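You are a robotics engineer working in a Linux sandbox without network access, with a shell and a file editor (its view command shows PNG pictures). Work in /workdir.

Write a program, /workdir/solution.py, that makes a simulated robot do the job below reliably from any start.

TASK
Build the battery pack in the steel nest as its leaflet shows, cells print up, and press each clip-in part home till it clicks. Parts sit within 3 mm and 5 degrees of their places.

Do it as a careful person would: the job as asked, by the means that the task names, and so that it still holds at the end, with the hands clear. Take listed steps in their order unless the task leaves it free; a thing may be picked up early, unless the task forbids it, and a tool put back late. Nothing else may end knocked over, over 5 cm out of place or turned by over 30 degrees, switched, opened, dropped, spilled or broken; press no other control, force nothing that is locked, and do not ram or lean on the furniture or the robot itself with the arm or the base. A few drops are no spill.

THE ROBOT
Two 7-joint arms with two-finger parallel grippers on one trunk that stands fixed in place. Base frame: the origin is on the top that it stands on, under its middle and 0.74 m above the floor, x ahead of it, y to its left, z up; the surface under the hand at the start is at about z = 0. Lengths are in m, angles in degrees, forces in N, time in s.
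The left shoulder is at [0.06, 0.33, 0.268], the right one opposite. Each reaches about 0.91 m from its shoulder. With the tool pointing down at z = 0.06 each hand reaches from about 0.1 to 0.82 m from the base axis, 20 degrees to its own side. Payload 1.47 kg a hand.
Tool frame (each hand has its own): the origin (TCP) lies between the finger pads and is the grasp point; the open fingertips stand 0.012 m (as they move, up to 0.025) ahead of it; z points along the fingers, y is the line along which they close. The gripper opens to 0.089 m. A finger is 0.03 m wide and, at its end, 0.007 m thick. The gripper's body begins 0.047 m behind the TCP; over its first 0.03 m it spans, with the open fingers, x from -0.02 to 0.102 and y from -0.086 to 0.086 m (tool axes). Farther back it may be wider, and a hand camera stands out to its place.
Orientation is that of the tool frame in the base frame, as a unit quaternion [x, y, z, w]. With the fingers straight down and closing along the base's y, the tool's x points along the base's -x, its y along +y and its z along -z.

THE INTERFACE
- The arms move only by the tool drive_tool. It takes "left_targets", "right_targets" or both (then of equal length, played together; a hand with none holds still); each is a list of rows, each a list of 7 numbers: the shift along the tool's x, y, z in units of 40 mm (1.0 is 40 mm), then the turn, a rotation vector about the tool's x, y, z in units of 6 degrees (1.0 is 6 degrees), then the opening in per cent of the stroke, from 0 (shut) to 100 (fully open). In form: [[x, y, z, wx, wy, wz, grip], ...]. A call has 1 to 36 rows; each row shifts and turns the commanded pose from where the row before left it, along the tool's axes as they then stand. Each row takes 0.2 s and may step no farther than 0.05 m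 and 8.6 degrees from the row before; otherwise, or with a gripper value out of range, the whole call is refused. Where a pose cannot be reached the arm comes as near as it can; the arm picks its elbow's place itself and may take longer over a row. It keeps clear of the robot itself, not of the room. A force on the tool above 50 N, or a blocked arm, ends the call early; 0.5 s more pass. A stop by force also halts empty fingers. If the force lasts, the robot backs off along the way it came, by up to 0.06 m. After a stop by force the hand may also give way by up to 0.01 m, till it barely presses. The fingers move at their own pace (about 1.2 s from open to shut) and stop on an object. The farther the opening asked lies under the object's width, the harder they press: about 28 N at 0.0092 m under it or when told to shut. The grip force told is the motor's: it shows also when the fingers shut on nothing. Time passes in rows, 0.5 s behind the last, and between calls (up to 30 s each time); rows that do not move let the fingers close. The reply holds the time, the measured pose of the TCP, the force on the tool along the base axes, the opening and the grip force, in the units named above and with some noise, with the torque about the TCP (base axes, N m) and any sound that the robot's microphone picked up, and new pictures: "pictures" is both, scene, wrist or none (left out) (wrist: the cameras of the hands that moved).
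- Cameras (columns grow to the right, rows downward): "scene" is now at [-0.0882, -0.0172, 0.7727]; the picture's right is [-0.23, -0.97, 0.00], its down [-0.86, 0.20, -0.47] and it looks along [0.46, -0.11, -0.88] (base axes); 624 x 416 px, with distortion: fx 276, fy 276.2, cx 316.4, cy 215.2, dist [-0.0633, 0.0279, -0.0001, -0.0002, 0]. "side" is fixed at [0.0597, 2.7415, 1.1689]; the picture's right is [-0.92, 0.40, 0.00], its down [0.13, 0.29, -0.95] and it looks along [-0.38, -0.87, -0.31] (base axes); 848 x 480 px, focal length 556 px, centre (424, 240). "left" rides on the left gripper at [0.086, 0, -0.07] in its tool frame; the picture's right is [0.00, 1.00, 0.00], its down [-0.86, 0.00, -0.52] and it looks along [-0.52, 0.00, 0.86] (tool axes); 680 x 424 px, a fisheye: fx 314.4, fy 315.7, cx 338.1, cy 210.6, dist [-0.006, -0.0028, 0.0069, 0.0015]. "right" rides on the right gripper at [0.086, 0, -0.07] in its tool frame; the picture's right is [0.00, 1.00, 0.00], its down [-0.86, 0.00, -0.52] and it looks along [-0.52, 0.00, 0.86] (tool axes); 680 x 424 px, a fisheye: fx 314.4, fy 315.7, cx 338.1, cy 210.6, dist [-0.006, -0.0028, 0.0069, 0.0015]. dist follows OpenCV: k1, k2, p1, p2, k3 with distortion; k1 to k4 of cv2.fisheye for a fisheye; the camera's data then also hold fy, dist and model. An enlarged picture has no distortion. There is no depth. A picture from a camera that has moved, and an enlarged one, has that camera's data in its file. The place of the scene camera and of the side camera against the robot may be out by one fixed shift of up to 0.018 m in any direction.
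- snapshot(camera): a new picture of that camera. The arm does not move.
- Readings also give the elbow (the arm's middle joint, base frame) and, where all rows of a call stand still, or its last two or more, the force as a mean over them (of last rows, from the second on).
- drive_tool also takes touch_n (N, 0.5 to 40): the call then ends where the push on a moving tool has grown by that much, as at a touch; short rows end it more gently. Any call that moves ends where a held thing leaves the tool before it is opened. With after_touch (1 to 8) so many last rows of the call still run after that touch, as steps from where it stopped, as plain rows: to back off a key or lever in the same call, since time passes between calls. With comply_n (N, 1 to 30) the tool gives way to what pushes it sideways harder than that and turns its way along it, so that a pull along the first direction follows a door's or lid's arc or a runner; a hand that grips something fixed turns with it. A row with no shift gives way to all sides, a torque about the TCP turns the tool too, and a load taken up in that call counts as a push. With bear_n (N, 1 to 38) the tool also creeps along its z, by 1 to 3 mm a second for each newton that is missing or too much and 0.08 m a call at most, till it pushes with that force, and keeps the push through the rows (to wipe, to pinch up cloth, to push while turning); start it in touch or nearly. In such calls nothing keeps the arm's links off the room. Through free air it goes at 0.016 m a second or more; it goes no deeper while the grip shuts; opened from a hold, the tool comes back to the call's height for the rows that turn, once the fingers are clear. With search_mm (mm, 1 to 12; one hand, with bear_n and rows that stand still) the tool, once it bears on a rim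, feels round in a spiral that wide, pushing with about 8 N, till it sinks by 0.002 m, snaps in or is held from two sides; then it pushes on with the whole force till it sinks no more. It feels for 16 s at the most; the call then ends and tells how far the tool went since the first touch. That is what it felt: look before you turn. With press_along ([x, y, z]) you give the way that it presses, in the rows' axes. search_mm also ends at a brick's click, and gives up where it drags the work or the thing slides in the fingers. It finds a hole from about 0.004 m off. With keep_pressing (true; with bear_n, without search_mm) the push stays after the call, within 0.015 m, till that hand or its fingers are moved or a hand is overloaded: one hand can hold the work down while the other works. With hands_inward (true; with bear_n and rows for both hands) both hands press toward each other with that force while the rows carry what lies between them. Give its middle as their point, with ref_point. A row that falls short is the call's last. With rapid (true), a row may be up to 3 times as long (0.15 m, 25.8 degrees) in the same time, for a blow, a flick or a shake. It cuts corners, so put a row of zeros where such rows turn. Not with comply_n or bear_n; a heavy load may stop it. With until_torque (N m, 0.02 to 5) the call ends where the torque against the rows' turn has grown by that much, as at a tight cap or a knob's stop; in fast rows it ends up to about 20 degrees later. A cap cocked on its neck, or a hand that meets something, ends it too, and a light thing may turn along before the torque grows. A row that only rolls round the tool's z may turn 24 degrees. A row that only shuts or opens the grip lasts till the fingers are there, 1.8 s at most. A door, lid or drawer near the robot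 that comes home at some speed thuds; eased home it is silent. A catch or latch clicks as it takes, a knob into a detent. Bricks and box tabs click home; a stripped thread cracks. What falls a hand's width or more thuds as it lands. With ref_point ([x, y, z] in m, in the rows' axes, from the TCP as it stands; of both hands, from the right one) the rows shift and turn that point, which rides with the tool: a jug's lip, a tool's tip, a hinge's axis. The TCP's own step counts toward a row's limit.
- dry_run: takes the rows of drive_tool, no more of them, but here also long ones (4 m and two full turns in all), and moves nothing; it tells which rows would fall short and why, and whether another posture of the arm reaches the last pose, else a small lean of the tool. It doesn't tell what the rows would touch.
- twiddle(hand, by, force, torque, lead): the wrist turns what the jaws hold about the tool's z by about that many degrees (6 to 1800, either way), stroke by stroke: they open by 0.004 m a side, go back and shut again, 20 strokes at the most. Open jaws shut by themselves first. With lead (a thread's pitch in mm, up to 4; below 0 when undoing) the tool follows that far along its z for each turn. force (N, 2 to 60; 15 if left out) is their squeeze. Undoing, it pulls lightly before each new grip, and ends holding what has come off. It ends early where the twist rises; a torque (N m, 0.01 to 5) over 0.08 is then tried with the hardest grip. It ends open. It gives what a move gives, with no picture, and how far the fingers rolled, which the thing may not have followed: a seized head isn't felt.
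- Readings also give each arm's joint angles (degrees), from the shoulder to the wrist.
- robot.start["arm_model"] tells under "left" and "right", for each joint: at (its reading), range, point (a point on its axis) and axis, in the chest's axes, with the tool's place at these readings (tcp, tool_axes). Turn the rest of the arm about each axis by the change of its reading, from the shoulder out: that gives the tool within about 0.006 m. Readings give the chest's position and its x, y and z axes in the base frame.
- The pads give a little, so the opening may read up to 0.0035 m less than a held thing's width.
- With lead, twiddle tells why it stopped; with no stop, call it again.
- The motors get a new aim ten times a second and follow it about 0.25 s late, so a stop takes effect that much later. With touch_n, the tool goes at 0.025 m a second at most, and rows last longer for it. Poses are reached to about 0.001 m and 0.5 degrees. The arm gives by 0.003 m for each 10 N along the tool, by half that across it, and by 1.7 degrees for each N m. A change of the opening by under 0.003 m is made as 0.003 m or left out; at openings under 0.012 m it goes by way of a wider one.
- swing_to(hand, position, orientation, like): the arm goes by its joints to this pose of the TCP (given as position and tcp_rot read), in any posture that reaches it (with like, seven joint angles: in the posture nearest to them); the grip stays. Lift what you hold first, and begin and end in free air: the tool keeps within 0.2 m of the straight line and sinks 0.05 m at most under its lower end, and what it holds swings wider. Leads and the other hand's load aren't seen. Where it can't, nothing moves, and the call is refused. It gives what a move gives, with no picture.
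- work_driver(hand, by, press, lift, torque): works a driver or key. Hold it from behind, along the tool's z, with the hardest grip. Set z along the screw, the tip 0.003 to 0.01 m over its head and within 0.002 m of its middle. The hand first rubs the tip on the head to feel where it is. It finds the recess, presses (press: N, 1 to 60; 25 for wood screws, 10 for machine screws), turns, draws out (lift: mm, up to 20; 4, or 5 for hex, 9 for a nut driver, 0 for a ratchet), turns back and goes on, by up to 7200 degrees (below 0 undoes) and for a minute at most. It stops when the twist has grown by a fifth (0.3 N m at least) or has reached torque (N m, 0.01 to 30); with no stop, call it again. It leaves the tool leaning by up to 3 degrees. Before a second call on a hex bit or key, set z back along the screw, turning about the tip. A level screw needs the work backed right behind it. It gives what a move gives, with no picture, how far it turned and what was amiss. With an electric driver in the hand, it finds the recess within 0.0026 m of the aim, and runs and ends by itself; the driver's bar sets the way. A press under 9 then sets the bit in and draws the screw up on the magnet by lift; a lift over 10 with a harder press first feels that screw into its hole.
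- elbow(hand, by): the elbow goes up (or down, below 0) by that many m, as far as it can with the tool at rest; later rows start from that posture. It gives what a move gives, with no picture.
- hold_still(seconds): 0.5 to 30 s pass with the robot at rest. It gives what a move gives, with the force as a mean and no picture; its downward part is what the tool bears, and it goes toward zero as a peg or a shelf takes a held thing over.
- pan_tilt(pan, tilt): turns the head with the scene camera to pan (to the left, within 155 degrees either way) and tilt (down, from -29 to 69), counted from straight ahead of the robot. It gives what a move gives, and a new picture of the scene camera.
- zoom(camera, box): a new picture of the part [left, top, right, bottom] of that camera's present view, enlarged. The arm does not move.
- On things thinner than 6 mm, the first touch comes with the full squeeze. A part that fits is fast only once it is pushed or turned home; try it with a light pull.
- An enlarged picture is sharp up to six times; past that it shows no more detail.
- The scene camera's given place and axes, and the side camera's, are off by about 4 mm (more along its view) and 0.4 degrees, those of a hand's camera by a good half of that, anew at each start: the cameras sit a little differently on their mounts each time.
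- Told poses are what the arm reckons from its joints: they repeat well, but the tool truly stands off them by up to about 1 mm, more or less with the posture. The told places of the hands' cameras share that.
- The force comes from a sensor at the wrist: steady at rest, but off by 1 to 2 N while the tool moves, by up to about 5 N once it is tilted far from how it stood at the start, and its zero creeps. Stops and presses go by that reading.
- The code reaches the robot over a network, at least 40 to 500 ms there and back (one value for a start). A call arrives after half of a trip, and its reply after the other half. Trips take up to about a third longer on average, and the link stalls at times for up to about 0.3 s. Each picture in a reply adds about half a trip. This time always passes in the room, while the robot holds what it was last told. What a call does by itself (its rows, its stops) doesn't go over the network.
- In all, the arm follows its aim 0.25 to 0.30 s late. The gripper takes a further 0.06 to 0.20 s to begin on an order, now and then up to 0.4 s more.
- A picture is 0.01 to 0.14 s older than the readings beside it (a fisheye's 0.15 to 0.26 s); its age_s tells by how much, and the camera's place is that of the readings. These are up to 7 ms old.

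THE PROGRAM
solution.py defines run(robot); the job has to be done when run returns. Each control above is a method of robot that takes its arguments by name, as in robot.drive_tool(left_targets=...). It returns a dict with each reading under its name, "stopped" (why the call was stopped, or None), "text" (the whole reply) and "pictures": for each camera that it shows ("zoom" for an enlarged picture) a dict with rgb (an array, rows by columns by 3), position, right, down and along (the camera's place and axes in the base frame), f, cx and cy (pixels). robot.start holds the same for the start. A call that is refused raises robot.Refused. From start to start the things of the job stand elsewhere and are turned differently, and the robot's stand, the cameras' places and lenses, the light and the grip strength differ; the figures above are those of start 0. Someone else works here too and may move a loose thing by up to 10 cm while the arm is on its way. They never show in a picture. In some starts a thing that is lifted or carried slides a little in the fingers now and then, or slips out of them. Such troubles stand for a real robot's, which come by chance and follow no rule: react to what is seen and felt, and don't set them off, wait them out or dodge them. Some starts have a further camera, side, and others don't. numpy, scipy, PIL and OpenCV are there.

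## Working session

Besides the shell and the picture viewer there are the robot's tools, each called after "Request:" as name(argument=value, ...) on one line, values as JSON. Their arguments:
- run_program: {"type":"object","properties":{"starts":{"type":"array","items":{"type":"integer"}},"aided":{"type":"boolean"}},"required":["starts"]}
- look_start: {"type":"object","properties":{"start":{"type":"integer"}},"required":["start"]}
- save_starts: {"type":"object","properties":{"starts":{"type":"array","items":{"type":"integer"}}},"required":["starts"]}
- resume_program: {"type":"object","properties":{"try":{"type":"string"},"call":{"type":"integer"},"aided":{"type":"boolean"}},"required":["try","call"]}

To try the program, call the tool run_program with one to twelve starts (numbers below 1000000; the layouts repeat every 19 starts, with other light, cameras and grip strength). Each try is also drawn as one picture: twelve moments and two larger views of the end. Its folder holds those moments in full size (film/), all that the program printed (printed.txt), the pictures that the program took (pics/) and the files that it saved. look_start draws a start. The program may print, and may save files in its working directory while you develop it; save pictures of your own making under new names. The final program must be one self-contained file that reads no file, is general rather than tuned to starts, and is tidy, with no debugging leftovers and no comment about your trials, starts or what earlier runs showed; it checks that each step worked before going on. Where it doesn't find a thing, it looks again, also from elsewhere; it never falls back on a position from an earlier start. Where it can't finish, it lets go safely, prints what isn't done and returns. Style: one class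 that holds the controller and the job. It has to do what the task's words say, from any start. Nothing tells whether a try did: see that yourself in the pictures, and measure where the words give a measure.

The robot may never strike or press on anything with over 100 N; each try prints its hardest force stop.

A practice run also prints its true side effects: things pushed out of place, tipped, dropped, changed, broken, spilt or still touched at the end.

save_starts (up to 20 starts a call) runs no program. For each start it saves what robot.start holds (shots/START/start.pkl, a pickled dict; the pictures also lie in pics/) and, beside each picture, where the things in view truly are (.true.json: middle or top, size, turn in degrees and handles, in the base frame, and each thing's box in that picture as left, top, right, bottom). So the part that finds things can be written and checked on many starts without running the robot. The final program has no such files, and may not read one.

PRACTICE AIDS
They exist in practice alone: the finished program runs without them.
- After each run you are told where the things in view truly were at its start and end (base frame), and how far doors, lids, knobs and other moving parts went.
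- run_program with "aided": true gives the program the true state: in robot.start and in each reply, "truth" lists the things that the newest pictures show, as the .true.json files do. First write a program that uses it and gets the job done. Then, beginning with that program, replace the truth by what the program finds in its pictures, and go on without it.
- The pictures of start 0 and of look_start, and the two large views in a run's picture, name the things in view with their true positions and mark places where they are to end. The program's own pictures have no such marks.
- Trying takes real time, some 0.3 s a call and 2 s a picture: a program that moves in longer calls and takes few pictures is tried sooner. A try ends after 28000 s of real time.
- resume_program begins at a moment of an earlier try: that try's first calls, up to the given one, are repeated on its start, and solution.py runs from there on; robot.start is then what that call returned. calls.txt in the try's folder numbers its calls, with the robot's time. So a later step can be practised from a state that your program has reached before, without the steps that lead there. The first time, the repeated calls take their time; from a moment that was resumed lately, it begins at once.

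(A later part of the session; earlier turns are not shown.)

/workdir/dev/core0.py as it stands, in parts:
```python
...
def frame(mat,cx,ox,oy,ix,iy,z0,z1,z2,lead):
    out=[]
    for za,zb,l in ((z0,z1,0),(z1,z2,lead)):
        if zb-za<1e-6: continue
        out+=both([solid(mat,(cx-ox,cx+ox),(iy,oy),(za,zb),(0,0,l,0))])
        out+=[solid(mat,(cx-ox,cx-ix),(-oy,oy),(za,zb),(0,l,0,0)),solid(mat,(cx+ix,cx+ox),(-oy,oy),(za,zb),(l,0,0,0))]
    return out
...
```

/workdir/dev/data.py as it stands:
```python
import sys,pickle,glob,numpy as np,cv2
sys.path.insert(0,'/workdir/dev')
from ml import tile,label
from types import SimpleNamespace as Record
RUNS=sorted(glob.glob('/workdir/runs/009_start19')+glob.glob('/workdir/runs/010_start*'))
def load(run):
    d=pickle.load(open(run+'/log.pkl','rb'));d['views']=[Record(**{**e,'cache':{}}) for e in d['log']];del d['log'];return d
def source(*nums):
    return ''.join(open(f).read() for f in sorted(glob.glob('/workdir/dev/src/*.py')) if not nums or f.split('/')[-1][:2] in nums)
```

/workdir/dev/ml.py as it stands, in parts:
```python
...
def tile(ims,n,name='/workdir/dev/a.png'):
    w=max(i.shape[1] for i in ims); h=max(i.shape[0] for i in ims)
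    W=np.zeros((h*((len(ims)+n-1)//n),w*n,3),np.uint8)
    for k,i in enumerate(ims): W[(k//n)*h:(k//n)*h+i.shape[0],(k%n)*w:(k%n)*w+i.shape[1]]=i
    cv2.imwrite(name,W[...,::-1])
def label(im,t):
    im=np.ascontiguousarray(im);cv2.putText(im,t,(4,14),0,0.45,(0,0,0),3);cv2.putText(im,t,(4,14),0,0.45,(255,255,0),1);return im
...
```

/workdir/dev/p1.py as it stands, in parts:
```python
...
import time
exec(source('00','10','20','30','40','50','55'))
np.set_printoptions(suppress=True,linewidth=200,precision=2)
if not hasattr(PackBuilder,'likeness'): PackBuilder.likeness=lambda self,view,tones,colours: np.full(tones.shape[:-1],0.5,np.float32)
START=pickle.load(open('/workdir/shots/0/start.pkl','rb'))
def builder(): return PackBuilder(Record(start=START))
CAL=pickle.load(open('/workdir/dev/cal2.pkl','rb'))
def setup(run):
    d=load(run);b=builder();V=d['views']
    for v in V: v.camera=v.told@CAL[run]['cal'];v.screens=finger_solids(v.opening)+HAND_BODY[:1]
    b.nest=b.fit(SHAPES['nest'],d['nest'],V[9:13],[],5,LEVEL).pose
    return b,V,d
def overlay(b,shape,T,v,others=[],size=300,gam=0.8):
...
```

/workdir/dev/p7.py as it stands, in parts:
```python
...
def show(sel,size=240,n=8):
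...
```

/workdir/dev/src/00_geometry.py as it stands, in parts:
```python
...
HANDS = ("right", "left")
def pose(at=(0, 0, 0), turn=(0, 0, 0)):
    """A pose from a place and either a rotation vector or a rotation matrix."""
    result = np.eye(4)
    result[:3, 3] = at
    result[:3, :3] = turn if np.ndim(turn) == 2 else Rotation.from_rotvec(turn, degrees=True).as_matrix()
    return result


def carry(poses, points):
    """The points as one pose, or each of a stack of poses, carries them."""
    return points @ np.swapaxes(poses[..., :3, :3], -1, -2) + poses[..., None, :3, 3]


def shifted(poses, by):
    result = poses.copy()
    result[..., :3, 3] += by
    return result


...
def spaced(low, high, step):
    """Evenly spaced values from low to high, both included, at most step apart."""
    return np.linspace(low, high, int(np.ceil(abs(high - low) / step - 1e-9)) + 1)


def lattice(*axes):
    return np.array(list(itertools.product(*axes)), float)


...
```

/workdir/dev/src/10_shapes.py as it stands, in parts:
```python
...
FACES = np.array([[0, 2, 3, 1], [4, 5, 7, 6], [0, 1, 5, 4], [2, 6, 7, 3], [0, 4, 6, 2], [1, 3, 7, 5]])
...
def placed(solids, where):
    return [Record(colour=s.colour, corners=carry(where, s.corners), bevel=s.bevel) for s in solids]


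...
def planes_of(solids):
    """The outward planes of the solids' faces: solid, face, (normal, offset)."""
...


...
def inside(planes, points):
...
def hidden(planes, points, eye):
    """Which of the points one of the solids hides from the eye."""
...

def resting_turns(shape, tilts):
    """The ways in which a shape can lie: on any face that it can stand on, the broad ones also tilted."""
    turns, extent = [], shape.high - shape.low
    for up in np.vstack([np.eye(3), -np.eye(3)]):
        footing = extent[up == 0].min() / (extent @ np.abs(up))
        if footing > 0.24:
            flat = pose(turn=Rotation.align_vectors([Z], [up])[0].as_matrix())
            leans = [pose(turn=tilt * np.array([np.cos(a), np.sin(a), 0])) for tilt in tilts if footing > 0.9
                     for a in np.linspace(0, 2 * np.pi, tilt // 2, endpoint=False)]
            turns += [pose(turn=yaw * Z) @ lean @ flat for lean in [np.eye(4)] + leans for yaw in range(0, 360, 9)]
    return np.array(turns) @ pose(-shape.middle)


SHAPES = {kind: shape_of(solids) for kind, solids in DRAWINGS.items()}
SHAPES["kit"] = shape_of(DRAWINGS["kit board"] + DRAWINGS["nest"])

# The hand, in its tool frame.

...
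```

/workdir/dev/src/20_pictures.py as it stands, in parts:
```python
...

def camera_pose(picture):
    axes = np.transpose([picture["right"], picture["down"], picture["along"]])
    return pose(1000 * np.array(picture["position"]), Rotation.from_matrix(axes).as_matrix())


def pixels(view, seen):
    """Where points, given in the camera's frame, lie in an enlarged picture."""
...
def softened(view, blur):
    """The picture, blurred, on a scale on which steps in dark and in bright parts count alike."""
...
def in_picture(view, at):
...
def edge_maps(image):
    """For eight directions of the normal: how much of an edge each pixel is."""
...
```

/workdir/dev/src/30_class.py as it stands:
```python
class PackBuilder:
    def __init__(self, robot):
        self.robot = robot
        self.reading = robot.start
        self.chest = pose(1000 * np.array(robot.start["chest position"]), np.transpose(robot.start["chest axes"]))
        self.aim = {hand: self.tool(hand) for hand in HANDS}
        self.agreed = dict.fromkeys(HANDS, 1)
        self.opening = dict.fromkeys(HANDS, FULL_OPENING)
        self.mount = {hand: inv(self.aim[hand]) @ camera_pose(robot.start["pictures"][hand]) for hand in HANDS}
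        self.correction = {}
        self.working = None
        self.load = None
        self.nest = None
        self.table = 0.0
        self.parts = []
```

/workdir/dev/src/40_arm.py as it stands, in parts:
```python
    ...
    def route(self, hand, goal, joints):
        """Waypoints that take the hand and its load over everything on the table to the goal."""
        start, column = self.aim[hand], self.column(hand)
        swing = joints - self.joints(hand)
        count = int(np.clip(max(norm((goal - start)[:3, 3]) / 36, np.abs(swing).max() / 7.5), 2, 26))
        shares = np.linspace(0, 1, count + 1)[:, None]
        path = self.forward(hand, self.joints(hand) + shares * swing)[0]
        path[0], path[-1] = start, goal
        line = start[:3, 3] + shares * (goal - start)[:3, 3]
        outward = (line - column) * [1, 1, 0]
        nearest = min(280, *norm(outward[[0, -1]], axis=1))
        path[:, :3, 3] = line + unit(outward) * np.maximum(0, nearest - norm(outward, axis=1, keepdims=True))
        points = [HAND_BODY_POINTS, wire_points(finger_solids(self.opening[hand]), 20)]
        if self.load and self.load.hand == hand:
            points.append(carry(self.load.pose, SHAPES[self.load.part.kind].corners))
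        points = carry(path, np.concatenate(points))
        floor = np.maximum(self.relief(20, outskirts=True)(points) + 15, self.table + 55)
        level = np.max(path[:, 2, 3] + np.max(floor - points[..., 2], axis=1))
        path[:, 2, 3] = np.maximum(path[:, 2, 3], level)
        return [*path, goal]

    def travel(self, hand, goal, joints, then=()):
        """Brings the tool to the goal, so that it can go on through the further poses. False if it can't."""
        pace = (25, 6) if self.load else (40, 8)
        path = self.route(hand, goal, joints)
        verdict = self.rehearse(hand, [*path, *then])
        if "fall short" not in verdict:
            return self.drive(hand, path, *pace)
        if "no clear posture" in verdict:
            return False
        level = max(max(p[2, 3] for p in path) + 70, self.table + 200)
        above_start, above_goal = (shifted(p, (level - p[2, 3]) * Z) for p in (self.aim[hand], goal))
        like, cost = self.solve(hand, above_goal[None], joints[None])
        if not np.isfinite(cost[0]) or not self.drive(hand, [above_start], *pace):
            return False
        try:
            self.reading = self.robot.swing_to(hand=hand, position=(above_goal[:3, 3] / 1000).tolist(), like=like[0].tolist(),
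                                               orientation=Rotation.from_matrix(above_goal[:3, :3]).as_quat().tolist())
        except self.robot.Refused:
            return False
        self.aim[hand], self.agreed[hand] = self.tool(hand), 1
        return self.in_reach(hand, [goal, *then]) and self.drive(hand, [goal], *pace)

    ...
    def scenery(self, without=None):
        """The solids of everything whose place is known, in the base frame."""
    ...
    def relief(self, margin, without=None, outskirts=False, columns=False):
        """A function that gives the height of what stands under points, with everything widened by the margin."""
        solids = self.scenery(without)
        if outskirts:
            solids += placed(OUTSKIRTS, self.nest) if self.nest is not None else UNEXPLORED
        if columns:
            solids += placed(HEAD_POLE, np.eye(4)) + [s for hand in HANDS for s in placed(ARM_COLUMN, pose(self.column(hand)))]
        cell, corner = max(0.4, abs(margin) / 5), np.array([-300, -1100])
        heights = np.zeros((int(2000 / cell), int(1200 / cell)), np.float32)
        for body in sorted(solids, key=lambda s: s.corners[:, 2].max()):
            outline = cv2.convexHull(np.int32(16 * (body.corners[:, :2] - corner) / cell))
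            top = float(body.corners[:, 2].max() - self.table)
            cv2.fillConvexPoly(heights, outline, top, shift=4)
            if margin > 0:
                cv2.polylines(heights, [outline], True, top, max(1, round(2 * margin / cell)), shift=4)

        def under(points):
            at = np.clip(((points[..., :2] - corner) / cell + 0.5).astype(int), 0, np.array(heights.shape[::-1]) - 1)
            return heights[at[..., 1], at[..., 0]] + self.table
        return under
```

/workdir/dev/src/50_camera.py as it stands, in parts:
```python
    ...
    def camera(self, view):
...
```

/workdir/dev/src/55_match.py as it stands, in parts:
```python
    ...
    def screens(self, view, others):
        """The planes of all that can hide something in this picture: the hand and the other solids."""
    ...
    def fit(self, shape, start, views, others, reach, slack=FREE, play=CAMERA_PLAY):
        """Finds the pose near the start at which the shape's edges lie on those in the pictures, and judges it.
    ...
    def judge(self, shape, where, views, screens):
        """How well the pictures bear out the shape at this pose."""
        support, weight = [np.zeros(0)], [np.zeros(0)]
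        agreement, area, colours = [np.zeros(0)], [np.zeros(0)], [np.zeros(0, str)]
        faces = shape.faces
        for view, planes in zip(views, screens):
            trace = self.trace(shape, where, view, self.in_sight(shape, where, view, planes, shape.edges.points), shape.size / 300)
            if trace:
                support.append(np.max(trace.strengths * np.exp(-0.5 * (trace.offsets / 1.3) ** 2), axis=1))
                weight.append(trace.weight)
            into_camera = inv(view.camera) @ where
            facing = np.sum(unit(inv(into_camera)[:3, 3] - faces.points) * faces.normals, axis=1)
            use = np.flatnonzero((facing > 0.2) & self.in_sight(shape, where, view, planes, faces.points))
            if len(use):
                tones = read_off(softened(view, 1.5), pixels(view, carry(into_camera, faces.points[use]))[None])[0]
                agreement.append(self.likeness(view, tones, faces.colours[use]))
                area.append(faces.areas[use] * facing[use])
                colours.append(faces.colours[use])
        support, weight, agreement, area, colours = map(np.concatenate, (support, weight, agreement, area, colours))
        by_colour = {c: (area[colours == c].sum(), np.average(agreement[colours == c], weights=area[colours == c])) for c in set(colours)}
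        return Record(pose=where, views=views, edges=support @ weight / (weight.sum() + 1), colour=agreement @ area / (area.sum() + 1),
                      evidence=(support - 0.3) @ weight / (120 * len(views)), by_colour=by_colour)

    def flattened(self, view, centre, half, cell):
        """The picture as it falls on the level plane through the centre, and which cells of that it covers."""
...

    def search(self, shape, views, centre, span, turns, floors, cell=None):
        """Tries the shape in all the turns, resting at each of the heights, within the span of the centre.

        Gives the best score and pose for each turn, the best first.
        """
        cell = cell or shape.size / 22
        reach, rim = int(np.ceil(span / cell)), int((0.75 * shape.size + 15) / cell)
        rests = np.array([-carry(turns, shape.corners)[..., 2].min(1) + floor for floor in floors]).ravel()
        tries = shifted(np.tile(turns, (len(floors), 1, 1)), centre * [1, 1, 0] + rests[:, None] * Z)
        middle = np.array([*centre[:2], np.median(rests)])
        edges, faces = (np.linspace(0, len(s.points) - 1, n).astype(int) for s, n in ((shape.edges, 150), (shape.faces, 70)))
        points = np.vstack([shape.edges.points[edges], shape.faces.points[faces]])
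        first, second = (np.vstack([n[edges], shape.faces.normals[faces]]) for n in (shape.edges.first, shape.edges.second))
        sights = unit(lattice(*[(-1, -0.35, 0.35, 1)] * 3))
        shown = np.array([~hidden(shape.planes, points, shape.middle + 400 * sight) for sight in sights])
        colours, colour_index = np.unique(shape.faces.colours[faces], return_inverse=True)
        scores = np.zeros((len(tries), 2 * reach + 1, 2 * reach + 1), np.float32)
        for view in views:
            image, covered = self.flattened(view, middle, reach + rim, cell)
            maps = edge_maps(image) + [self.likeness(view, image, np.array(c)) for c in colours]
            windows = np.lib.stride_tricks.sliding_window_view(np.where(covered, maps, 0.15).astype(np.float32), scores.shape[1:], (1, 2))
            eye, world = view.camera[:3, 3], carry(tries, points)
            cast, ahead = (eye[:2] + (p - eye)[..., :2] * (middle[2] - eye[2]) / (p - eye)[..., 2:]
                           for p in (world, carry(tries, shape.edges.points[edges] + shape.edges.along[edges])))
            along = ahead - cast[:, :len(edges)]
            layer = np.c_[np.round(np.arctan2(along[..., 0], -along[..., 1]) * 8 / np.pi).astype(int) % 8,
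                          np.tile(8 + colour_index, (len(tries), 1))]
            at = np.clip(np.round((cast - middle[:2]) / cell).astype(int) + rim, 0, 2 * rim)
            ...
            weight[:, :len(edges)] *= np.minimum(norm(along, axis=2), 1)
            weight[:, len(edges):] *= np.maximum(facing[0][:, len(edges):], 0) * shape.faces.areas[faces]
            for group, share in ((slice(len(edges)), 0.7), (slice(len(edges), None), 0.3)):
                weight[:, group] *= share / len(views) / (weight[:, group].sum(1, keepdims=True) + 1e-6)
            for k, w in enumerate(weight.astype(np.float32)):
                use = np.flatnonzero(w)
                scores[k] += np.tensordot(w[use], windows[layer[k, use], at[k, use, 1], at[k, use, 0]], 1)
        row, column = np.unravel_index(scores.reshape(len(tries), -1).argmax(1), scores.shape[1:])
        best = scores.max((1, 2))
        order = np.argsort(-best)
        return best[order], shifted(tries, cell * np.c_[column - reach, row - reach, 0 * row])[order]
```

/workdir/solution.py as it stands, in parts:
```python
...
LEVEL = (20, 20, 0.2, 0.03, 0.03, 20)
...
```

```bash
cd /workdir/dev; python3 - <<'E'
s=open('src/20_pictures.py').read()
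s=s.replace('''

def camera_pose(picture):''','''
# Each colour as it looks beside the kit board: its ranges of hue, of saturation and of brightness.
ANY_HUE = (-200, 200)
TINTS = {
    "black": (ANY_HUE, (-1, 0.10), (0, 0.72)), "grey": (ANY_HUE, (-1, 0.10), (0.45, 0.88)),
    "steel": (ANY_HUE, (-1, 0.09), (0.65, 2)), "white": (ANY_HUE, (-1, 0.08), (0.70, 2)),
    "beige": (ANY_HUE, (-1, 0.06), (0.75, 1.2)), "blue": ((-152, -136), (0.28, 1), (0.55, 2)),
    "green": ((132, 160), (0.12, 1), (0.45, 1.1)), "pink": ((-34, -12), (0.10, 0.2), (0.70, 2)),
    "red": ((-9, 6), (0.24, 1), (0.45, 2)), "orange": ((19, 31), (0.25, 1), (0.55, 2)),
    "copper": ((20, 40), (0.10, 1), (0.35, 2)), "amber": ((35, 46), (0.20, 1), (0.60, 2)),
    "gold": ((40, 54), (0.18, 1), (0.45, 2)), "yellow": ((45, 55), (0.25, 1), (0.55, 2)),
}


def likeness(tones, colour):
    """How well each tone, given relative to the kit board's, passes for the colour: 0 to 1."""
    red, green, blue = np.moveaxis(tones, -1, 0)
    chroma, brightness = red - (green + blue) / 2 + 0.866j * (green - blue), tones.max(-1)
    result = 1
    for value, (low, high), ramp in zip((np.angle(chroma, deg=True), np.abs(chroma) / brightness, brightness), TINTS[colour], (8, 0.05, 0.12)):
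        result = result * np.clip(1 + np.minimum(value - low, high - value) / ramp, 0, 1)
    return result.astype(np.float32)


def camera_pose(picture):''',1)
open('src/20_pictures.py','w').write(s)
s=open('src/55_match.py').read()
s=s.replace("agreement.append(self.likeness(view, tones, faces.colours[use]))","tones /= self.white[view.hand]\n                agreement.append(sum(likeness(tones, c) * (faces.colours[use] == c) for c in set(faces.colours[use])))")
s=s.replace("self.likeness(view, image, np.array(c))","likeness(image / self.white[view.hand], c)")
open('src/55_match.py','w').write(s)
s=open('src/30_class.py').read()
s=s.replace("        self.correction = {}\n","        self.correction = {}\n        self.white = dict.fromkeys(HANDS, USUAL_WHITE)\n")
open('src/30_class.py','w').write(s)
s=open('src/20_pictures.py').read()
s=s.replace("ANY_HUE = (-200, 200)\n","USUAL_WHITE = np.array([0.78, 0.75, 0.71], np.float32)\nANY_HUE = (-200, 200)\n")
open('src/20_pictures.py','w').write(s)
s=open('src/10_shapes.py').read()
s=s.replace('''SHAPES["kit"] =''','''HALF_TURNS = [pose(turn=180 * axis) for axis in (X, Y, Z)]
SHAPES["kit"] =''')
s=s.replace('''# The hand, in its tool frame.''','''RESTING = {kind: resting_turns(shape, (12, 24)) for kind, shape in SHAPES.items()}
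ROUGHLY_RESTING = {kind: resting_turns(shape, ()) for kind, shape in SHAPES.items()}

# The hand, in its tool frame.''')
open('src/10_shapes.py','w').write(s)
s=open('p1.py').read()
s=s.replace("'50','55'))","'50','55','60'))").replace("if not hasattr(PackBuilder,'likeness'): PackBuilder.likeness=lambda self,view,tones,colours: np.full(tones.shape[:-1],0.5,np.float32)\n","")
s=s.replace("    return b,V,d","    b.white['right']=pickle.load(open('/workdir/dev/white.pkl','rb'))[run[-2:]]\n    return b,V,d")
open('p1.py','w').write(s)
E
cat > src/60_find.py <<'E'
    # ------------------------------------------------------------------------- finding things

    def identify(self, part, views, centre, span, turns, tries):
        """The pose within the span of the centre that explains the pictures best, as a judged match."""
        shape, others = SHAPES[part.kind], self.scenery(without=part)
        ground = self.relief(0, without=part)
        around = ground(centre + (span + shape.size / 3) * lattice(*[np.linspace(-1, 1, 21)] * 2, [0]))
        floors = [level for level in self.table + np.array([0, 8, 16]) if np.mean(np.abs(around - level) < 1) > 0.01] or [around.min()]
        starts = []
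        for start in self.search(shape, views, centre, span, turns, floors)[1]:
            if all(apart(shape, start, other) > 0.2 * shape.size for other in starts):
                starts.append(start)
            if len(starts) == tries:
                break
        under = planes_of(others)

        def tried(start):
            match = self.fit(shape, start, views, others, max(3, shape.size / 12), (4, 4, 4, 15, 15, 15))
            body = carry(match.pose, np.vstack([shape.corners, shape.edges.points]))
            sunk = np.mean(inside(under, body + 2 * Z) | (body[:, 2] < self.table - 2.5))
            afloat = np.min(body[:, 2] - ground(body)) - 3
            match.merit = match.evidence + 0.5 * match.colour - 2 * sunk - 0.03 * max(0, afloat)
            return match
        best = max(map(tried, starts), key=lambda match: match.merit)
        twins = [best.pose @ pose(shape.middle) @ turn @ pose(-shape.middle) for turn in HALF_TURNS]
        return max([best, *map(tried, twins)], key=lambda match: match.merit)

E
python3 - <<'E'
s=open('/workdir/dev/src/10_shapes.py').read()
s=s.replace('''def resting_turns(''','''def apart(shape, a, b):
    """How far any corner of the shape moves from pose a to pose b."""
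    return norm(carry(a, shape.corners) - carry(b, shape.corners), axis=1).max()


def resting_turns(''')
open('/workdir/dev/src/10_shapes.py','w').write(s)
E
cat > p6.py <<'E'
from p1 import *
res={}
for run in RUNS[int(sys.argv[1])::2]:
    b,V,d=setup(run);print(run[-2:],end=' | ');t=time.time()
    for i in range(13,33,2):
        kind=V[i].tag;sh=SHAPES[kind]
        m=b.identify(Record(kind=kind),V[i:i+2],V[i].target+[3,-3,0],10,RESTING[kind],8)
        res[run,i]=[(m.pose,m.edges,[v.camera for v in m.views])];mark={'tab bridge':'copper','terminal block':'gold'}.get(kind)
        print(f'{kind[-4:]} {m.edges*100:.0f} {m.colour*100:.0f} {norm(carry(m.pose,sh.middle[None])[0]-V[i].target):.1f}',*([np.array(m.by_colour.get(mark,(0,0))).round(1)] if mark else []),end=' ')
    print(round(time.time()-t),flush=True)
pickle.dump(res,open(f'fits{sys.argv[1]}.pkl','wb'))
E
export OMP_NUM_THREADS=1 OPENBLAS_NUM_THREADS=1; python3 p6.py 0 > o0.txt & python3 p6.py 1 > o1.txt; wait; cat o0.txt o1.txt
```

```text
19 | ssis 84 98 1.9 idge 79 97 2.0 [20.5  0.6] over 96 97 2.1  pad 88 100 2.5 cell 92 76 2.1 oard 89 83 2.0  cap 88 100 1.5 lock 88 100 2.4 [37.  1.] fuse 83 84 2.9 cell 92 92 1.3 10
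21 | cell 89 89 1.8 ssis 80 93 1.3 fuse 85 100 1.1 over 97 99 0.7  pad 88 99 1.3 cell 92 62 1.8 oard 92 86 1.7 lock 84 88 1.8 [0 0]  cap 90 99 2.1 idge 82 100 1.4 [21.8  1. ] 10
24 | ssis 81 99 1.2 over 96 98 1.2  pad 92 99 0.9 oard 91 85 1.6  cap 90 100 0.8 cell 91 61 1.7 lock 80 95 1.3 [70.2  1. ] fuse 78 68 2.3 cell 88 92 1.8 idge 80 98 1.5 [25.3  1. ] 10
27 | cell 89 93 1.5 idge 82 99 1.0 [27.2  1. ] ssis 80 92 1.5 over 96 97 2.0  pad 93 100 1.8 cell 93 91 0.7 oard 92 84 1.2  cap 86 99 2.0 lock 87 74 2.2 [34.9  1. ] fuse 86 96 1.7 10
30 | ssis 81 97 0.4 idge 79 98 1.9 [28.2  1. ] over 97 96 3.2  pad 87 99 1.7 cell 89 65 1.7 oard 88 82 1.3 cell 91 90 2.4 fuse 78 95 1.3 lock 74 98 1.9 [157.   1.]  cap 90 100 1.4 10
33 | ssis 84 91 1.8 over 96 96 1.2 cell 89 91 0.6  pad 91 100 1.6 cell 90 65 1.4 oard 91 73 1.7 lock 89 99 1.5 [45.5  1. ]  cap 87 97 1.9 fuse 82 100 1.1 idge 74 97 1.3 [13.7  0. ] 10
37 | ssis 79 86 1.3  pad 92 98 1.4 lock 84 96 2.1 [47.8  0.2] over 97 96 0.8 oard 92 85 1.4 cell 93 89 1.4  cap 87 95 1.3 fuse 82 97 0.9 cell 84 88 0.8 idge 79 96 1.6 [14.7  0. ] 10
20 | ssis 81 93 1.0 cell 90 91 0.6 over 95 97 1.2 cell 88 90 1.0  pad 92 99 1.1 idge 88 100 0.8 [0 0] oard 90 76 1.2 fuse 79 66 1.1  cap 90 98 1.0 lock 81 96 0.9 [34.7  1. ] 10
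23 | ssis 80 94 1.5 cell 91 90 1.2 over 96 98 1.7  pad 82 97 2.6 idge 81 100 1.0 [0 0] cell 92 87 1.6 oard 91 85 1.5 fuse 82 94 2.5 lock 85 100 1.7 [155.4   1. ]  cap 82 98 2.3 10
25 | ssis 83 98 1.2 over 95 98 1.1 cell 88 87 0.7  pad 92 96 1.1 oard 91 81 1.0 fuse 77 94 1.3  cap 88 94 2.0 lock 83 98 1.2 [20.4  1. ] cell 93 91 1.8 idge 82 98 1.6 [17.9  0.7] 10
28 | ssis 82 99 1.5 over 96 97 1.7 oard 91 83 1.3  pad 85 100 2.1  cap 90 95 1.9 cell 90 89 1.4 lock 76 84 1.4 [0 0] fuse 83 99 2.3 cell 88 90 1.2 idge 88 93 1.1 [18.  0.] 10
31 | ssis 79 92 1.2 over 97 96 1.7 cell 89 89 1.5  pad 94 99 1.5 cell 90 86 1.1 oard 89 81 1.1  cap 90 91 1.2 fuse 80 99 1.4 lock 82 93 1.4 [0 0] idge 93 100 1.8 [43.4  1. ] 11
36 | idge 85 97 1.1 [28.1  1. ] ssis 80 89 1.4 over 96 95 1.4  pad 90 100 1.4 oard 89 87 1.8 cell 89 61 2.0 lock 82 100 0.8 [23.4  1. ] fuse 79 97 1.8  cap 88 94 1.3 cell 83 89 1.0 10
```

```bash
cd /workdir/dev; python3 - <<'E'
s=open('src/10_shapes.py').read()
s=s.replace('''ROUGHLY_RESTING = {kind: resting_turns(shape, ()) for kind, shape in SHAPES.items()}
''','')
s=s.replace('''RESTING = {kind: resting_turns(shape, (12, 24)) for kind, shape in SHAPES.items()}
''','''RESTING = {kind: resting_turns(shape, (12, 24)) for kind, shape in SHAPES.items()}
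RESTING["kit"] = np.array([pose(turn=yaw * Z) for yaw in range(0, 360, 2)]) @ pose(-SHAPES["kit"].middle)

# The colour that tells which way round a part lies, where its outline hardly does.
MARKS = {"tab bridge": "copper", "terminal block": "gold", "cell": "amber"}
''')
open('src/10_shapes.py','w').write(s)
E
cat > src/60_find.py <<'E'
    # ------------------------------------------------------------------------- finding things

    def identify(self, part, views, centre, span, tries):
        """The pose within the span of the centre that explains the pictures best, as a judged match."""
        shape, others = SHAPES[part.kind], self.scenery(without=part)
        ground, under = self.relief(0, without=part), planes_of(others)
        around = ground(centre + (span + shape.size / 3) * lattice(*[np.linspace(-1, 1, 21)] * 2, [0]))
        floors = [level for level in (0, 8, 16) if np.mean(np.abs(around - level) < 1) > 0.01] or [around.min()]
        starts = []
        for start in self.search(shape, views, centre, span, RESTING[part.kind], floors):
            if all(apart(shape, start, other) > 0.2 * shape.size for other in starts):
                starts.append(start)
            if len(starts) == tries:
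                break

        def tried(start):
            match = self.fit(shape, start, views, others, max(3, shape.size / 12), (4, 4, 4, 15, 15, 15))
            body = carry(match.pose, np.vstack([shape.corners, shape.edges.points]))
            sunk = np.mean(inside(under, body + 2 * Z) | (body[:, 2] < -2.5))
            afloat = np.min(body[:, 2] - ground(body)) - 3
            area, agreement = match.by_colour.get(MARKS.get(part.kind), (0, 0))
            match.marked = min(area / 20, 1) * (2 * agreement - 1)
            match.merit = match.evidence + 0.5 * match.colour + 0.15 * match.marked - 2 * sunk - 0.03 * max(0, afloat)
            return match
        best = max(map(tried, starts), key=lambda match: match.merit)
        twins = [best.pose @ pose(shape.middle) @ turn @ pose(-shape.middle) for turn in HALF_TURNS]
        return max([best, *map(tried, twins)], key=lambda match: match.merit)

    def unexplained(self, view, without):
        """Which pixels show neither the hand, nor the board's rim, nor anything whose place is known."""
        mask = np.ones(view.rgb.shape[:2], np.float32)
        for body in self.scenery(without) + placed(view.screens, view.tool):
            seen = carry(inv(view.camera), body.corners)
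            if seen[:, 2].min() > 20:
                corners, rim = np.int32(pixels(view, seen)), round(7 * view.f / view.distance)
                if body.colour == "beige":
                    cv2.polylines(mask, list(corners[FACES[:2]]), True, 0, rim)
                else:
                    cv2.fillConvexPoly(mask, cv2.convexHull(corners), 0)
                    cv2.polylines(mask, [cv2.convexHull(corners)], True, 0, rim)
        return mask

    def candidates(self, part, views):
        """Places where the part's colour shows among sharp edges, each with its picture, the likeliest first."""
        shape, found = SHAPES[part.kind], []
        for view in views:
            image, free, scale = softened(view, 1.1), self.unexplained(view, part), view.f / view.distance
            tint = likeness(image / self.white[view.hand], shape.solids[0].colour)
            sharp = np.max(edge_maps(image), axis=0) * cv2.dilate(tint, np.ones((5, 5)))
            score = np.prod([cv2.blur(layer * free, (int(share * shape.size * scale),) * 2)
                             for layer, share in ((tint, 0.45), (np.maximum(sharp - 0.15, 0), 0.9))], axis=0)
            for _ in range(4):
                _, peak, _, at = cv2.minMaxLoc(score)
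                cv2.circle(score, at, int(0.6 * shape.size * scale), 0, -1)
                ray = view.camera[:3, :3] @ np.r_[(at - view.centre) / view.f, 1]
                place = view.camera[:3, 3] + ray * (12 - view.camera[2, 3]) / ray[2]
                margin = min(*at, *(np.array(score.shape[::-1]) - at)) / scale / shape.size
                x, y, _ = carry(inv(self.nest), place[None])[0]
                if peak > 1e-3 and abs(x) < 440 and -370 < y < 260:
                    found.append((peak * min(1, 0.3 + margin) * (1 if abs(x) < 345 and y > -275 else 0.3), place, view))
        return [entry[1:] for entry in sorted(found, key=lambda entry: -entry[0])]

    def spot(self, part, views, least=0.0):
        """Looks for the part in pictures from above and notes its rough pose. False if it doesn't show."""
        shape, best, tried = SHAPES[part.kind], None, []
        for place, view in self.candidates(part, views):
            repeats = sum(norm(place - other) < 0.4 * shape.size for other in tried)
            if repeats > 1 or any(norm((place - other)[:2]) < 0.4 * shape.size for other in part.mistaken):
                continue
            tried.append(place)
            match = self.identify(part, [view], place, 8 + shape.size / 4, 4)
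            if best is None or match.merit > best.merit:
                best = match
            if len(tried) == 8 or best.edges > 0.75 and best.colour > 0.75:
                break
        found = best is not None and best.edges > least and best.colour > 0.4
        part.pose = best.pose if found else None
        part.match = best
        return found

E
python3 - <<'E'
import re
for f in ('30_class','40_arm'):
    p=f'/workdir/dev/src/{f}.py';s=open(p).read()
    s=s.replace("        self.table = 0.0\n","").replace("self.table + 55","55").replace("self.table + 200","200").replace(" - self.table)",")").replace(" + self.table\n","\n")
    assert 'self.table' not in s
    open(p,'w').write(s)
p='/workdir/dev/src/55_match.py';s=open(p).read()
s=s.replace("Gives the best score and pose for each turn, the best first.","Gives the best pose for each turn and height, the best first.")
s=s.replace('''        best = scores.max((1, 2))
        order = np.argsort(-best)
        return best[order], shifted(tries, cell * np.c_[column - reach, row - reach, 0 * row])[order]''','''        return shifted(tries, cell * np.c_[column - reach, row - reach, 0 * row])[np.argsort(-scores.max((1, 2)))]''')
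open(p,'w').write(s)
p='/workdir/dev/p1.py';s=open(p).read()
s=s.replace("HAND_BODY[:1]\n","HAND_BODY[:1];v.distance=norm(v.camera[:3,3]-v.target)\n");open(p,'w').write(s)
E
cat > p11.py <<'E'
from p1 import *
for run in RUNS[int(sys.argv[1])::2]:
    b,V,d=setup(run);N=b.nest;w=b.white['right'];b.white['right']=USUAL_WHITE;b.nest=None;print(run[-2:],end=' kit ');t=time.time()
    for v in V[:3]:
        v.camera=v.told;S=SHAPES['kit'];P=b.search(S,[v],v.target,240,RESTING['kit'],[0],6)
        m=max((b.fit(S,T,[v],[],12,LEVEL) for T in (P[0],P[0]@pose((0,130,0),180*Z))),key=lambda m:m.evidence);print(f'{apart(SHAPES["nest"],m.pose,N):.0f}/{m.edges*100:.0f}/{m.evidence*100:.0f}/{m.colour*100:.0f}',end=' ');v.camera=v.told@CAL[run]['cal']
    b.nest=N;b.white['right']=w;print(round(time.time()-t),end='s | ');t=time.time()
    b.parts=[Record(kind=k,pose=None,mistaken=[]) for k in ('cover','cell','cell','spacer pad','protection board','terminal cap','fuse','chassis','terminal block','tab bridge')]
    for p in b.parts:
        ok=b.spot(p,V[3:9]);sh=SHAPES[p.kind]
        e=min(norm(carry(p.pose,sh.middle[None])[0]-v.target) for v in V[13:] if v.tag==p.kind) if ok else -1
        print(f'{p.kind[-4:]} {p.match.edges*100:.0f} {p.match.colour*100:.0f} {e:.0f}'+('!!' if e>7 or e<0 else ''),end=' ')
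    print(round(time.time()-t),flush=True)
E
export OMP_NUM_THREADS=1 OPENBLAS_NUM_THREADS=1; python3 p11.py 0 > o0.txt & python3 p11.py 1 > o1.txt; wait; cat o0.txt o1.txt
```

```text
19 kit 2/88/107/83 214/44/26/52 37/41/19/78 0s | over 90 97 2 cell 91 77 2 cell 73 83 8!!  pad 80 100 3 oard 78 77 488!!  cap 78 91 5 fuse 85 94 3 ssis 67 100 5 lock 81 98 2 idge 78 97 3 19
21 kit 2/85/104/84 361/47/29/71 147/42/23/64 0s | over 88 96 4 cell 82 79 7 cell 91 78 1  pad 95 100 2 oard 79 77 487!!  cap 86 90 4 fuse 91 100 1 ssis 66 100 3 lock 70 97 2 idge 73 56 660!! 21
24 kit 4/88/99/85 5/83/93/85 646/43/28/38 0s | over 93 99 1 cell 76 91 4 cell 86 80 2  pad 92 100 2 oard 80 92 483!!  cap 91 99 2 fuse 91 97 3 ssis 77 77 8!! lock 68 89 7 idge 73 57 635!! 19
27 kit 1/87/107/86 364/31/2/73 15/55/41/80 0s | over 81 100 11!! cell 92 82 3 cell 90 84 2  pad 89 100 8!! oard 78 77 487!!  cap 91 100 3 fuse 93 96 2 ssis 76 87 4 lock 82 95 3 idge 76 97 9!! 13
30 kit 5/86/107/85 110/50/34/70 378/39/17/61 0s | over 94 95 2 cell 74 85 13!! cell 87 83 7  pad 77 100 3 oard 74 89 3  cap 90 99 2 fuse 86 97 2 ssis 63 83 6 lock 56 76 541!! idge 78 89 486!! 22
33 kit 2/77/88/82 216/38/14/38 342/46/29/59 0s | over 95 99 2 cell 91 77 2 cell 82 78 2  pad 89 100 3 oard 82 89 482!!  cap 79 100 5 fuse 91 90 2 ssis 72 99 4 lock 72 99 3 idge 80 100 6 18
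37 kit 0/92/107/79 2/85/97/81 285/40/18/44 0s | over 98 95 1 cell 86 78 4 cell 73 79 5  pad 92 99 1 oard 77 88 480!!  cap 95 100 2 fuse 94 98 1 ssis 60 100 4 lock 71 91 3 idge 41 84 120!! 24
20 kit 5/83/99/86 456/39/18/53 414/37/14/61 0s | over 88 97 3 cell 78 73 1 cell 77 85 3  pad 88 100 2 oard 76 77 486!!  cap 88 90 2 fuse 78 95 1 ssis 71 99 4 lock 69 90 2 idge 89 99 3 20
23 kit 3/82/97/84 412/30/1/61 333/45/28/71 0s | over 95 95 2 cell 81 77 5 cell 80 33 -1!!  pad 89 93 14!! oard 78 77 487!!  cap 95 100 2 fuse 90 96 10!! ssis 74 98 3 lock 46 52 502!! idge 77 100 4 21
25 kit 2/86/111/85 360/40/21/77 355/46/28/65 0s | over 95 100 2 cell 77 81 19!! cell 87 77 2  pad 87 99 1 oard 80 85 3  cap 90 99 2 fuse 91 100 2 ssis 70 99 4 lock 61 50 587!! idge 70 58 615!! 24
28 kit 3/89/94/84 0/86/105/85 705/37/13/46 0s | over 98 97 4 cell 90 78 3 cell 84 99 20!!  pad 85 100 4 oard 76 77 488!!  cap 74 98 5 fuse 77 91 3 ssis 68 99 4 lock 42 69 755!! idge 75 99 6 19
31 kit 3/87/107/87 444/40/19/47 5/86/89/87 0s | over 89 96 1 cell 77 80 4 cell 88 75 2  pad 88 100 1 oard 79 89 482!!  cap 85 88 2 fuse 49 78 9!! ssis 84 99 9!! lock 70 87 3 idge 84 96 5 15
36 kit 5/84/102/90 168/41/22/59 270/37/13/49 0s | over 96 93 1 cell 84 78 2 cell 85 74 2  pad 73 100 1 oard 79 76 485!!  cap 86 97 1 fuse 64 97 9!! ssis 71 99 3 lock 75 100 1 idge 81 100 7!! 20
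```

```bash
cd /workdir/dev; cat > p12.py <<'E'
from p1 import *
res={**pickle.load(open('fits0.pkl','rb')),**pickle.load(open('fits1.pkl','rb'))};ims=[]
for r,kind in eval(sys.argv[1]):
    run=[x for x in RUNS if x[-2:]==r][0];b,V,d=setup(run)
    b.parts=[Record(kind=V[i].tag,pose=res[run,i][0][0],mistaken=[],target=V[i].target) for i in range(13,33,2)]
    p=[q for q in b.parts if q.kind.endswith(kind)][0];sh=SHAPES[p.kind];print(r,kind,end=': ');seen=0
    for k,(place,v) in enumerate(b.candidates(p,V[3:9])[:12]):
        true=norm((place-p.target)[:2])<25
        m=b.identify(p,[v],place,8+sh.size/4,4);print(f"{'T' if true else 'f'}{norm((place-p.target)[:2]):.0f}:{m.edges*100:.0f}/{m.colour*100:.0f}/{m.merit*100:.0f}",end=' ')
        if true and seen<2 or k==0: ims.append(label(overlay(b,sh,m.pose,m.views[0],b.scenery(p),200,0.7),f'{r} {k} {m.merit:.2f}'));seen+=true
    print()
tile(ims,9)
E
python3 p12.py "[('19','oard'),('21','idge'),('24','idge'),('30','lock'),('30','idge'),('37','idge'),('23','lock'),('25','lock'),('25','idge'),('28','lock'),('31','fuse'),('23','cell')]"
```

```text
19 oard: f483:60/80/81 f507:78/77/90 f511:79/77/106 T19:75/91/249 f616:74/21/54 f614:50/63/44 T9:76/89/235 T21:75/91/249 f34:75/89/240 f26:78/89/216 
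21 idge: f612:74/70/89 f136:36/95/59 f139:42/95/68 f133:42/97/69 f164:43/88/64 f153:37/88/56 f182:34/85/49 f186:42/78/49 f659:73/56/93 f137:49/93/70 f679:38/87/56 f655:36/88/55 
24 idge: f613:77/43/91 f108:40/87/60 f109:40/86/56 f122:46/83/66 f124:38/84/53 f154:44/72/59 f176:35/89/51 f150:37/86/55 f633:73/57/97 f118:44/70/54 f198:49/82/64 f168:56/81/66 
30 lock: f492:39/81/47 f510:46/79/74 f495:39/81/52 f532:56/76/88 f549:54/49/74 f278:43/16/33 f516:38/52/37 f259:45/22/41 f567:47/86/76 f490:0/0/0 f525:46/79/76 f296:29/3/-1 
30 idge: f486:78/89/92 T3:73/95/125 T3:71/100/117 f93:35/94/56 f114:32/100/54 f76:35/76/42 f73:34/85/51 f95:30/97/48 f161:35/92/47 f507:58/61/74 f512:44/89/61 f509:35/90/51 
37 idge: f609:76/89/92 f98:44/77/61 f99:33/93/53 f147:50/78/58 f115:44/71/62 f114:41/84/62 f143:36/86/53 f168:41/90/61 f99:46/76/58 f626:71/59/87 f196:53/84/68 f159:54/88/64 
23 lock: f457:36/69/45 f449:35/70/45 f472:37/65/46 f475:43/51/50 f513:49/54/50 f501:46/52/54 f279:51/11/42 f252:48/21/39 f493:47/75/72 f529:45/51/52 f385:0/0/-55 f26:66/86/57 
25 lock: f553:40/60/48 f582:55/51/77 f537:44/47/48 f569:50/80/72 f556:46/64/58 f582:51/60/69 f597:61/50/86 T1:75/90/129 f291:53/9/50 f548:49/88/68 f277:39/11/17 f455:59/59/65 
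25 idge: f619:70/58/96 f450:51/94/81 f59:46/72/61 f50:37/91/59 f149:33/91/51 f67:43/92/65 f82:36/94/56 f132:30/97/40 f79:34/96/44 f113:37/97/64 f657:59/65/87 f681:38/92/57 
28 lock: f757:42/69/58 f748:43/69/57 f441:46/18/37 f426:53/15/47 f764:39/50/38 f239:66/41/52 f253:56/23/27 f122:58/98/63 f228:67/43/51 f113:49/97/63 f769:36/52/39 T15:71/12/34 
31 fuse: T4:49/78/51 T5:53/0/17 
23 cell: T3:50/76/39 T19:72/31/67 f34:80/33/81 f472:41/30/26 f56:62/70/72 f459:54/32/31 T24:74/31/64 f50:74/34/73 f469:41/38/32 f48:75/72/76 f434:38/22/10 f432:46/44/21 
```

View /workdir/dev/a.png

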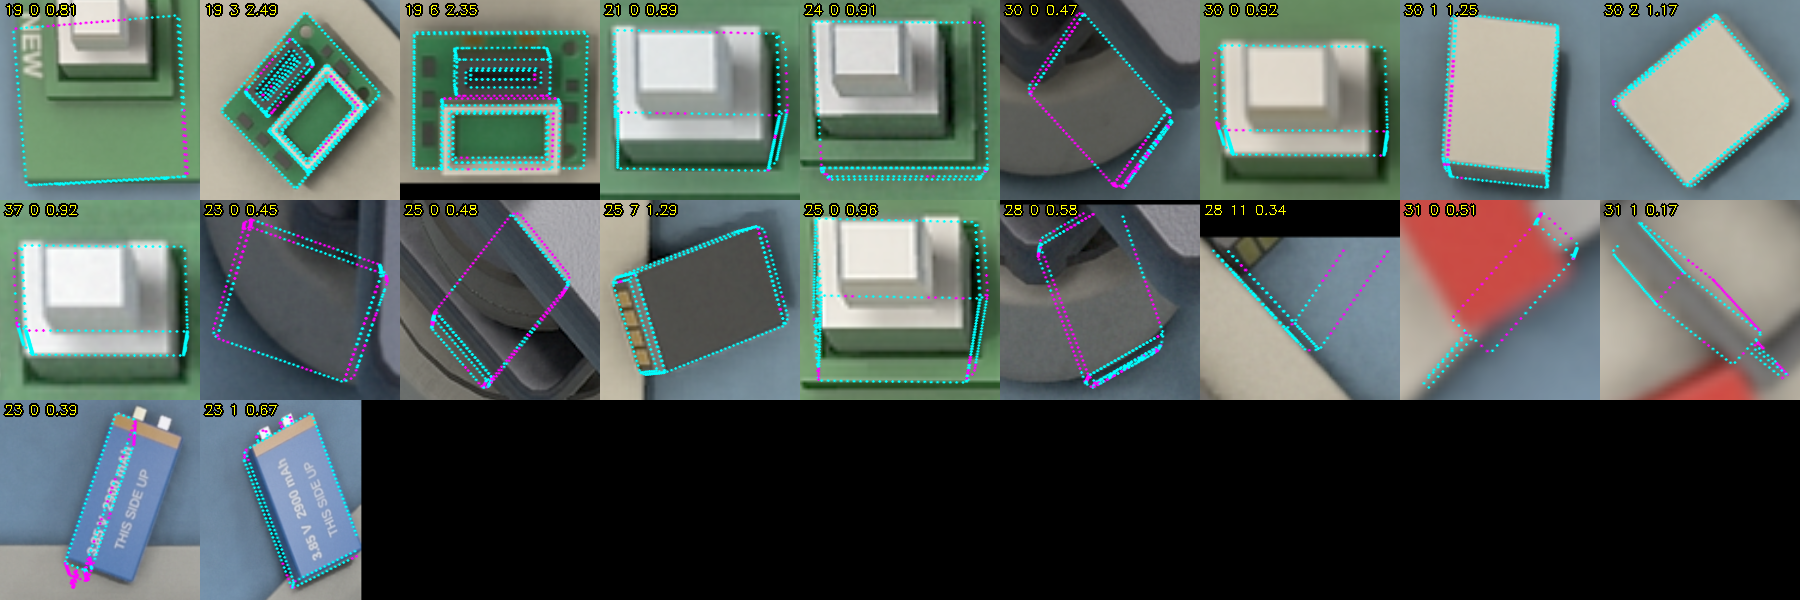

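```bash
cd /workdir/dev; python3 - <<'E'
p='src/55_match.py';s=open(p).read()
s=s.replace('''    def search(self, shape, views, centre, span, turns, floors, cell=None):
        """Tries the shape in all the turns, resting at each of the heights, within the span of the centre.

        Gives the best pose for each turn and height, the best first.
        """
        cell = cell or shape.size / 22
        reach, rim = int(np.ceil(span / cell)), int((0.75 * shape.size + 15) / cell)
''','''    def search(self, shape, views, centre, span, turns, ground, cell):
        """Tries the shape in all the turns, resting on the ground, within the span of the centre.

        Gives the best score and pose for each turn and level of the ground, the best first.
        """
        reach, rim = int(np.ceil(span / cell)), int((0.75 * shape.size + 15) / cell)
        around = ground(centre + (span + shape.size / 3) * lattice(*[np.linspace(-1, 1, 21)] * 2, [0]))
        floors = [level for level in (0, 8, 16) if np.mean(np.abs(around - level) < 1) > 0.01] or [around.min()]
''')
s=s.replace('''        scores = np.zeros((len(tries), 2 * reach + 1, 2 * reach + 1), np.float32)
''','''        taken = ground(middle[:2] + np.dstack(np.meshgrid(*[cell * np.arange(-reach, reach + 1)] * 2)))
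        scores = np.repeat([np.float32(-0.15) * (taken > floor + 3) for floor in floors], len(turns), axis=0)
''')
s=s.replace('''        return shifted(tries, cell * np.c_[column - reach, row - reach, 0 * row])[np.argsort(-scores.max((1, 2)))]''','''        best = scores.max((1, 2))
        return np.sort(best)[::-1], shifted(tries, cell * np.c_[column - reach, row - reach, 0 * row])[np.argsort(-best)]''')
open(p,'w').write(s)
p='src/60_find.py';s=open(p).read()
a=s.index("        around = ground(");b=s.index("            if all(apart(")
s=s[:a]+'''        starts = []
        for start in self.search(shape, views, centre, span, RESTING[part.kind], ground, shape.size / 22)[1]:
'''+s[b:]
s=s[:s.index("    def unexplained")]+'''    def leads(self, part, views, places):
        """The best rough pose of the part round each place that shows its colour, with the picture; the best first."""
        shape, found = SHAPES[part.kind], []
        ground, turns = self.relief(0, without=part, columns=True), RESTING[part.kind]
        turns = turns[np.abs(turns[:, 2, :3]).max(1) > 0.99]
        off_centre = []
        for view in views:
            at = pixels(view, carry(inv(view.camera), places))
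            clear = in_picture(view, at) & ~hidden(self.screens(view, []), places, view.camera[:3, 3])
            off_centre.append(np.where(clear, np.abs(at / view.rgb.shape[1::-1] - 0.5).max(1), np.inf))
        for place, offs in zip(places, np.transpose(off_centre)):
            for k in np.argsort(offs)[:1 if offs.min() < 0.3 else 2]:
                if np.isfinite(offs[k]):
                    image, covered = self.flattened(views[k], place, 20, 2.0)
                    if np.sum(likeness(image / self.white[views[k].hand], shape.solids[0].colour) * covered) > shape.size / 2:
                        scores, poses = self.search(shape, [views[k]], place, 38, turns, ground, max(1.5, shape.size / 30))
                        found.append((scores[0], carry(poses[0], shape.middle[None])[0], views[k]))
        return [lead[1:] for lead in sorted(found, key=lambda lead: -lead[0])]

    def spot(self, part, views, places):
        """Looks for the part round the places, in pictures from above, and notes its rough pose or none."""
        shape, matches, tried = SHAPES[part.kind], [], []
        for place, view in self.leads(part, views, places):
            repeats = sum(norm(place - other) < 0.4 * shape.size for other in tried)
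            if len(tried) < 6 and repeats < 2 and all(norm((place - other)[:2]) > 0.4 * shape.size for other in part.mistaken):
                tried.append(place)
                matches.append(self.identify(part, [view], place, 4 + shape.size / 6, 4))
        best = max(matches, key=lambda match: match.merit, default=None)
        part.pose = best.pose if best and best.merit > 0.5 else None
        part.matches = matches

'''
open(p,'w').write(s)
E
cat > p11.py <<'E'
from p1 import *
for run in RUNS[int(sys.argv[1])::2]:
    b,V,d=setup(run);print(run[-2:],end=' ');t=time.time()
    places=carry(b.nest,lattice(spaced(-330,330,74),spaced(-270,215,74),[5]))
    b.parts=[Record(kind=k,pose=None,mistaken=[]) for k in ('cover','cell','cell','spacer pad','protection board','terminal cap','fuse','chassis','terminal block','tab bridge')]
    for p in b.parts:
        b.spot(p,V[3:9],places);sh=SHAPES[p.kind]
        if p.pose is None: print(p.kind[-4:],'NONE',end=' ');continue
        err=lambda T:min(norm((carry(T,sh.middle[None])[0]-v.target)[:2]) for v in V[13:] if v.tag==p.kind)
        e=err(p.pose);tr=max([m.merit for m in p.matches if err(m.pose)<20],default=0);fa=max([m.merit for m in p.matches if err(m.pose)>=20],default=0)
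        print(f'{p.kind[-4:]} {tr*100:.0f}/{fa*100:.0f} {e:.0f}'+('!!' if e>7 or e<0 else ''),end=' ')
    print(round(time.time()-t),flush=True)
E
export OMP_NUM_THREADS=1 OPENBLAS_NUM_THREADS=1; python3 p11.py 0 > o0.txt & python3 p11.py 1 > o1.txt; wait; cat o0.txt o1.txt
```

```text
19 over 186/30 4 cell 148/0 1 cell 132/41 3  pad 110/0 1 oard 249/108 4  cap 106/-7 3 fuse 126/0 3 ssis 165/59 5 lock 145/76 3 idge 119/91 1 29
21 over 184/29 2 cell 150/0 0 cell 125/38 2  pad 105/0 2 oard 249/106 3  cap 116/0 3 fuse 151/0 1 ssis 210/34 0 lock 112/98 2 idge 142/101 3 28
24 over 188/68 1 cell 124/41 3 cell 113/41 1  pad 104/0 2 oard 256/93 2  cap 134/0 2 fuse 147/0 2 ssis 219/35 1 lock 129/91 2 idge 116/118 298!! 29
27 over 177/25 2 cell 157/13 1 cell 127/34 1  pad 97/0 2 oard 263/106 3  cap 110/0 2 fuse 129/0 2 ssis 223/47 2 lock 120/83 2 idge 128/101 0 31
30 over 186/24 1 cell 124/0 3 cell 119/0 4  pad 108/0 3 oard 244/97 1  cap 129/0 1 fuse 139/0 1 ssis 176/34 3 lock 121/84 3 idge 118/86 4 27
33 over 218/40 2 cell 155/25 1 cell 127/25 2  pad 118/0 2 oard 248/110 2  cap 105/0 2 fuse 90/0 2 ssis 189/41 3 lock 117/80 2 idge 132/80 1 26
37 over 200/51 1 cell 148/52 1 cell 124/48 1  pad 117/0 1 oard 250/84 1  cap 107/0 1 fuse 146/0 0 ssis 176/54 2 lock 118/90 2 idge 128/131 311!! 27
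20 over 205/23 1 cell 117/0 1 cell 107/0 2  pad 113/0 1 oard 217/105 1  cap 124/0 1 fuse 140/0 1 ssis 198/45 1 lock 121/93 2 idge 153/96 2 28
23 over 214/53 1 cell 150/0 1 cell 95/30 3  pad 113/0 2 oard 242/106 2  cap 108/0 2 fuse 135/0 3 ssis 201/57 1 lock 190/78 3 idge 122/80 1 28
25 over 205/33 2 cell 152/0 3 cell 145/17 1  pad 106/0 1 oard 264/103 2  cap 136/0 2 fuse 142/0 2 ssis 220/32 2 lock 129/92 1 idge 136/117 2 30
28 over 203/34 4 cell 107/55 3 cell 49/64 22!!  pad 109/0 3 oard 256/99 4  cap 184/0 3 fuse 135/0 3 ssis 167/69 4 lock 93/78 4 idge 127/115 4 27
31 over 175/23 2 cell 141/0 2 cell 95/0 3  pad 112/0 1 oard 216/107 3  cap 123/0 2 fuse 76/0 3 ssis 161/48 3 lock 113/80 3 idge 119/102 2 26
36 over 215/20 2 cell 131/0 0 cell 114/0 4  pad 111/0 0 oard 218/107 1  cap 117/0 1 fuse 78/0 2 ssis 200/37 1 lock 151/86 0 idge 129/98 1 25
```

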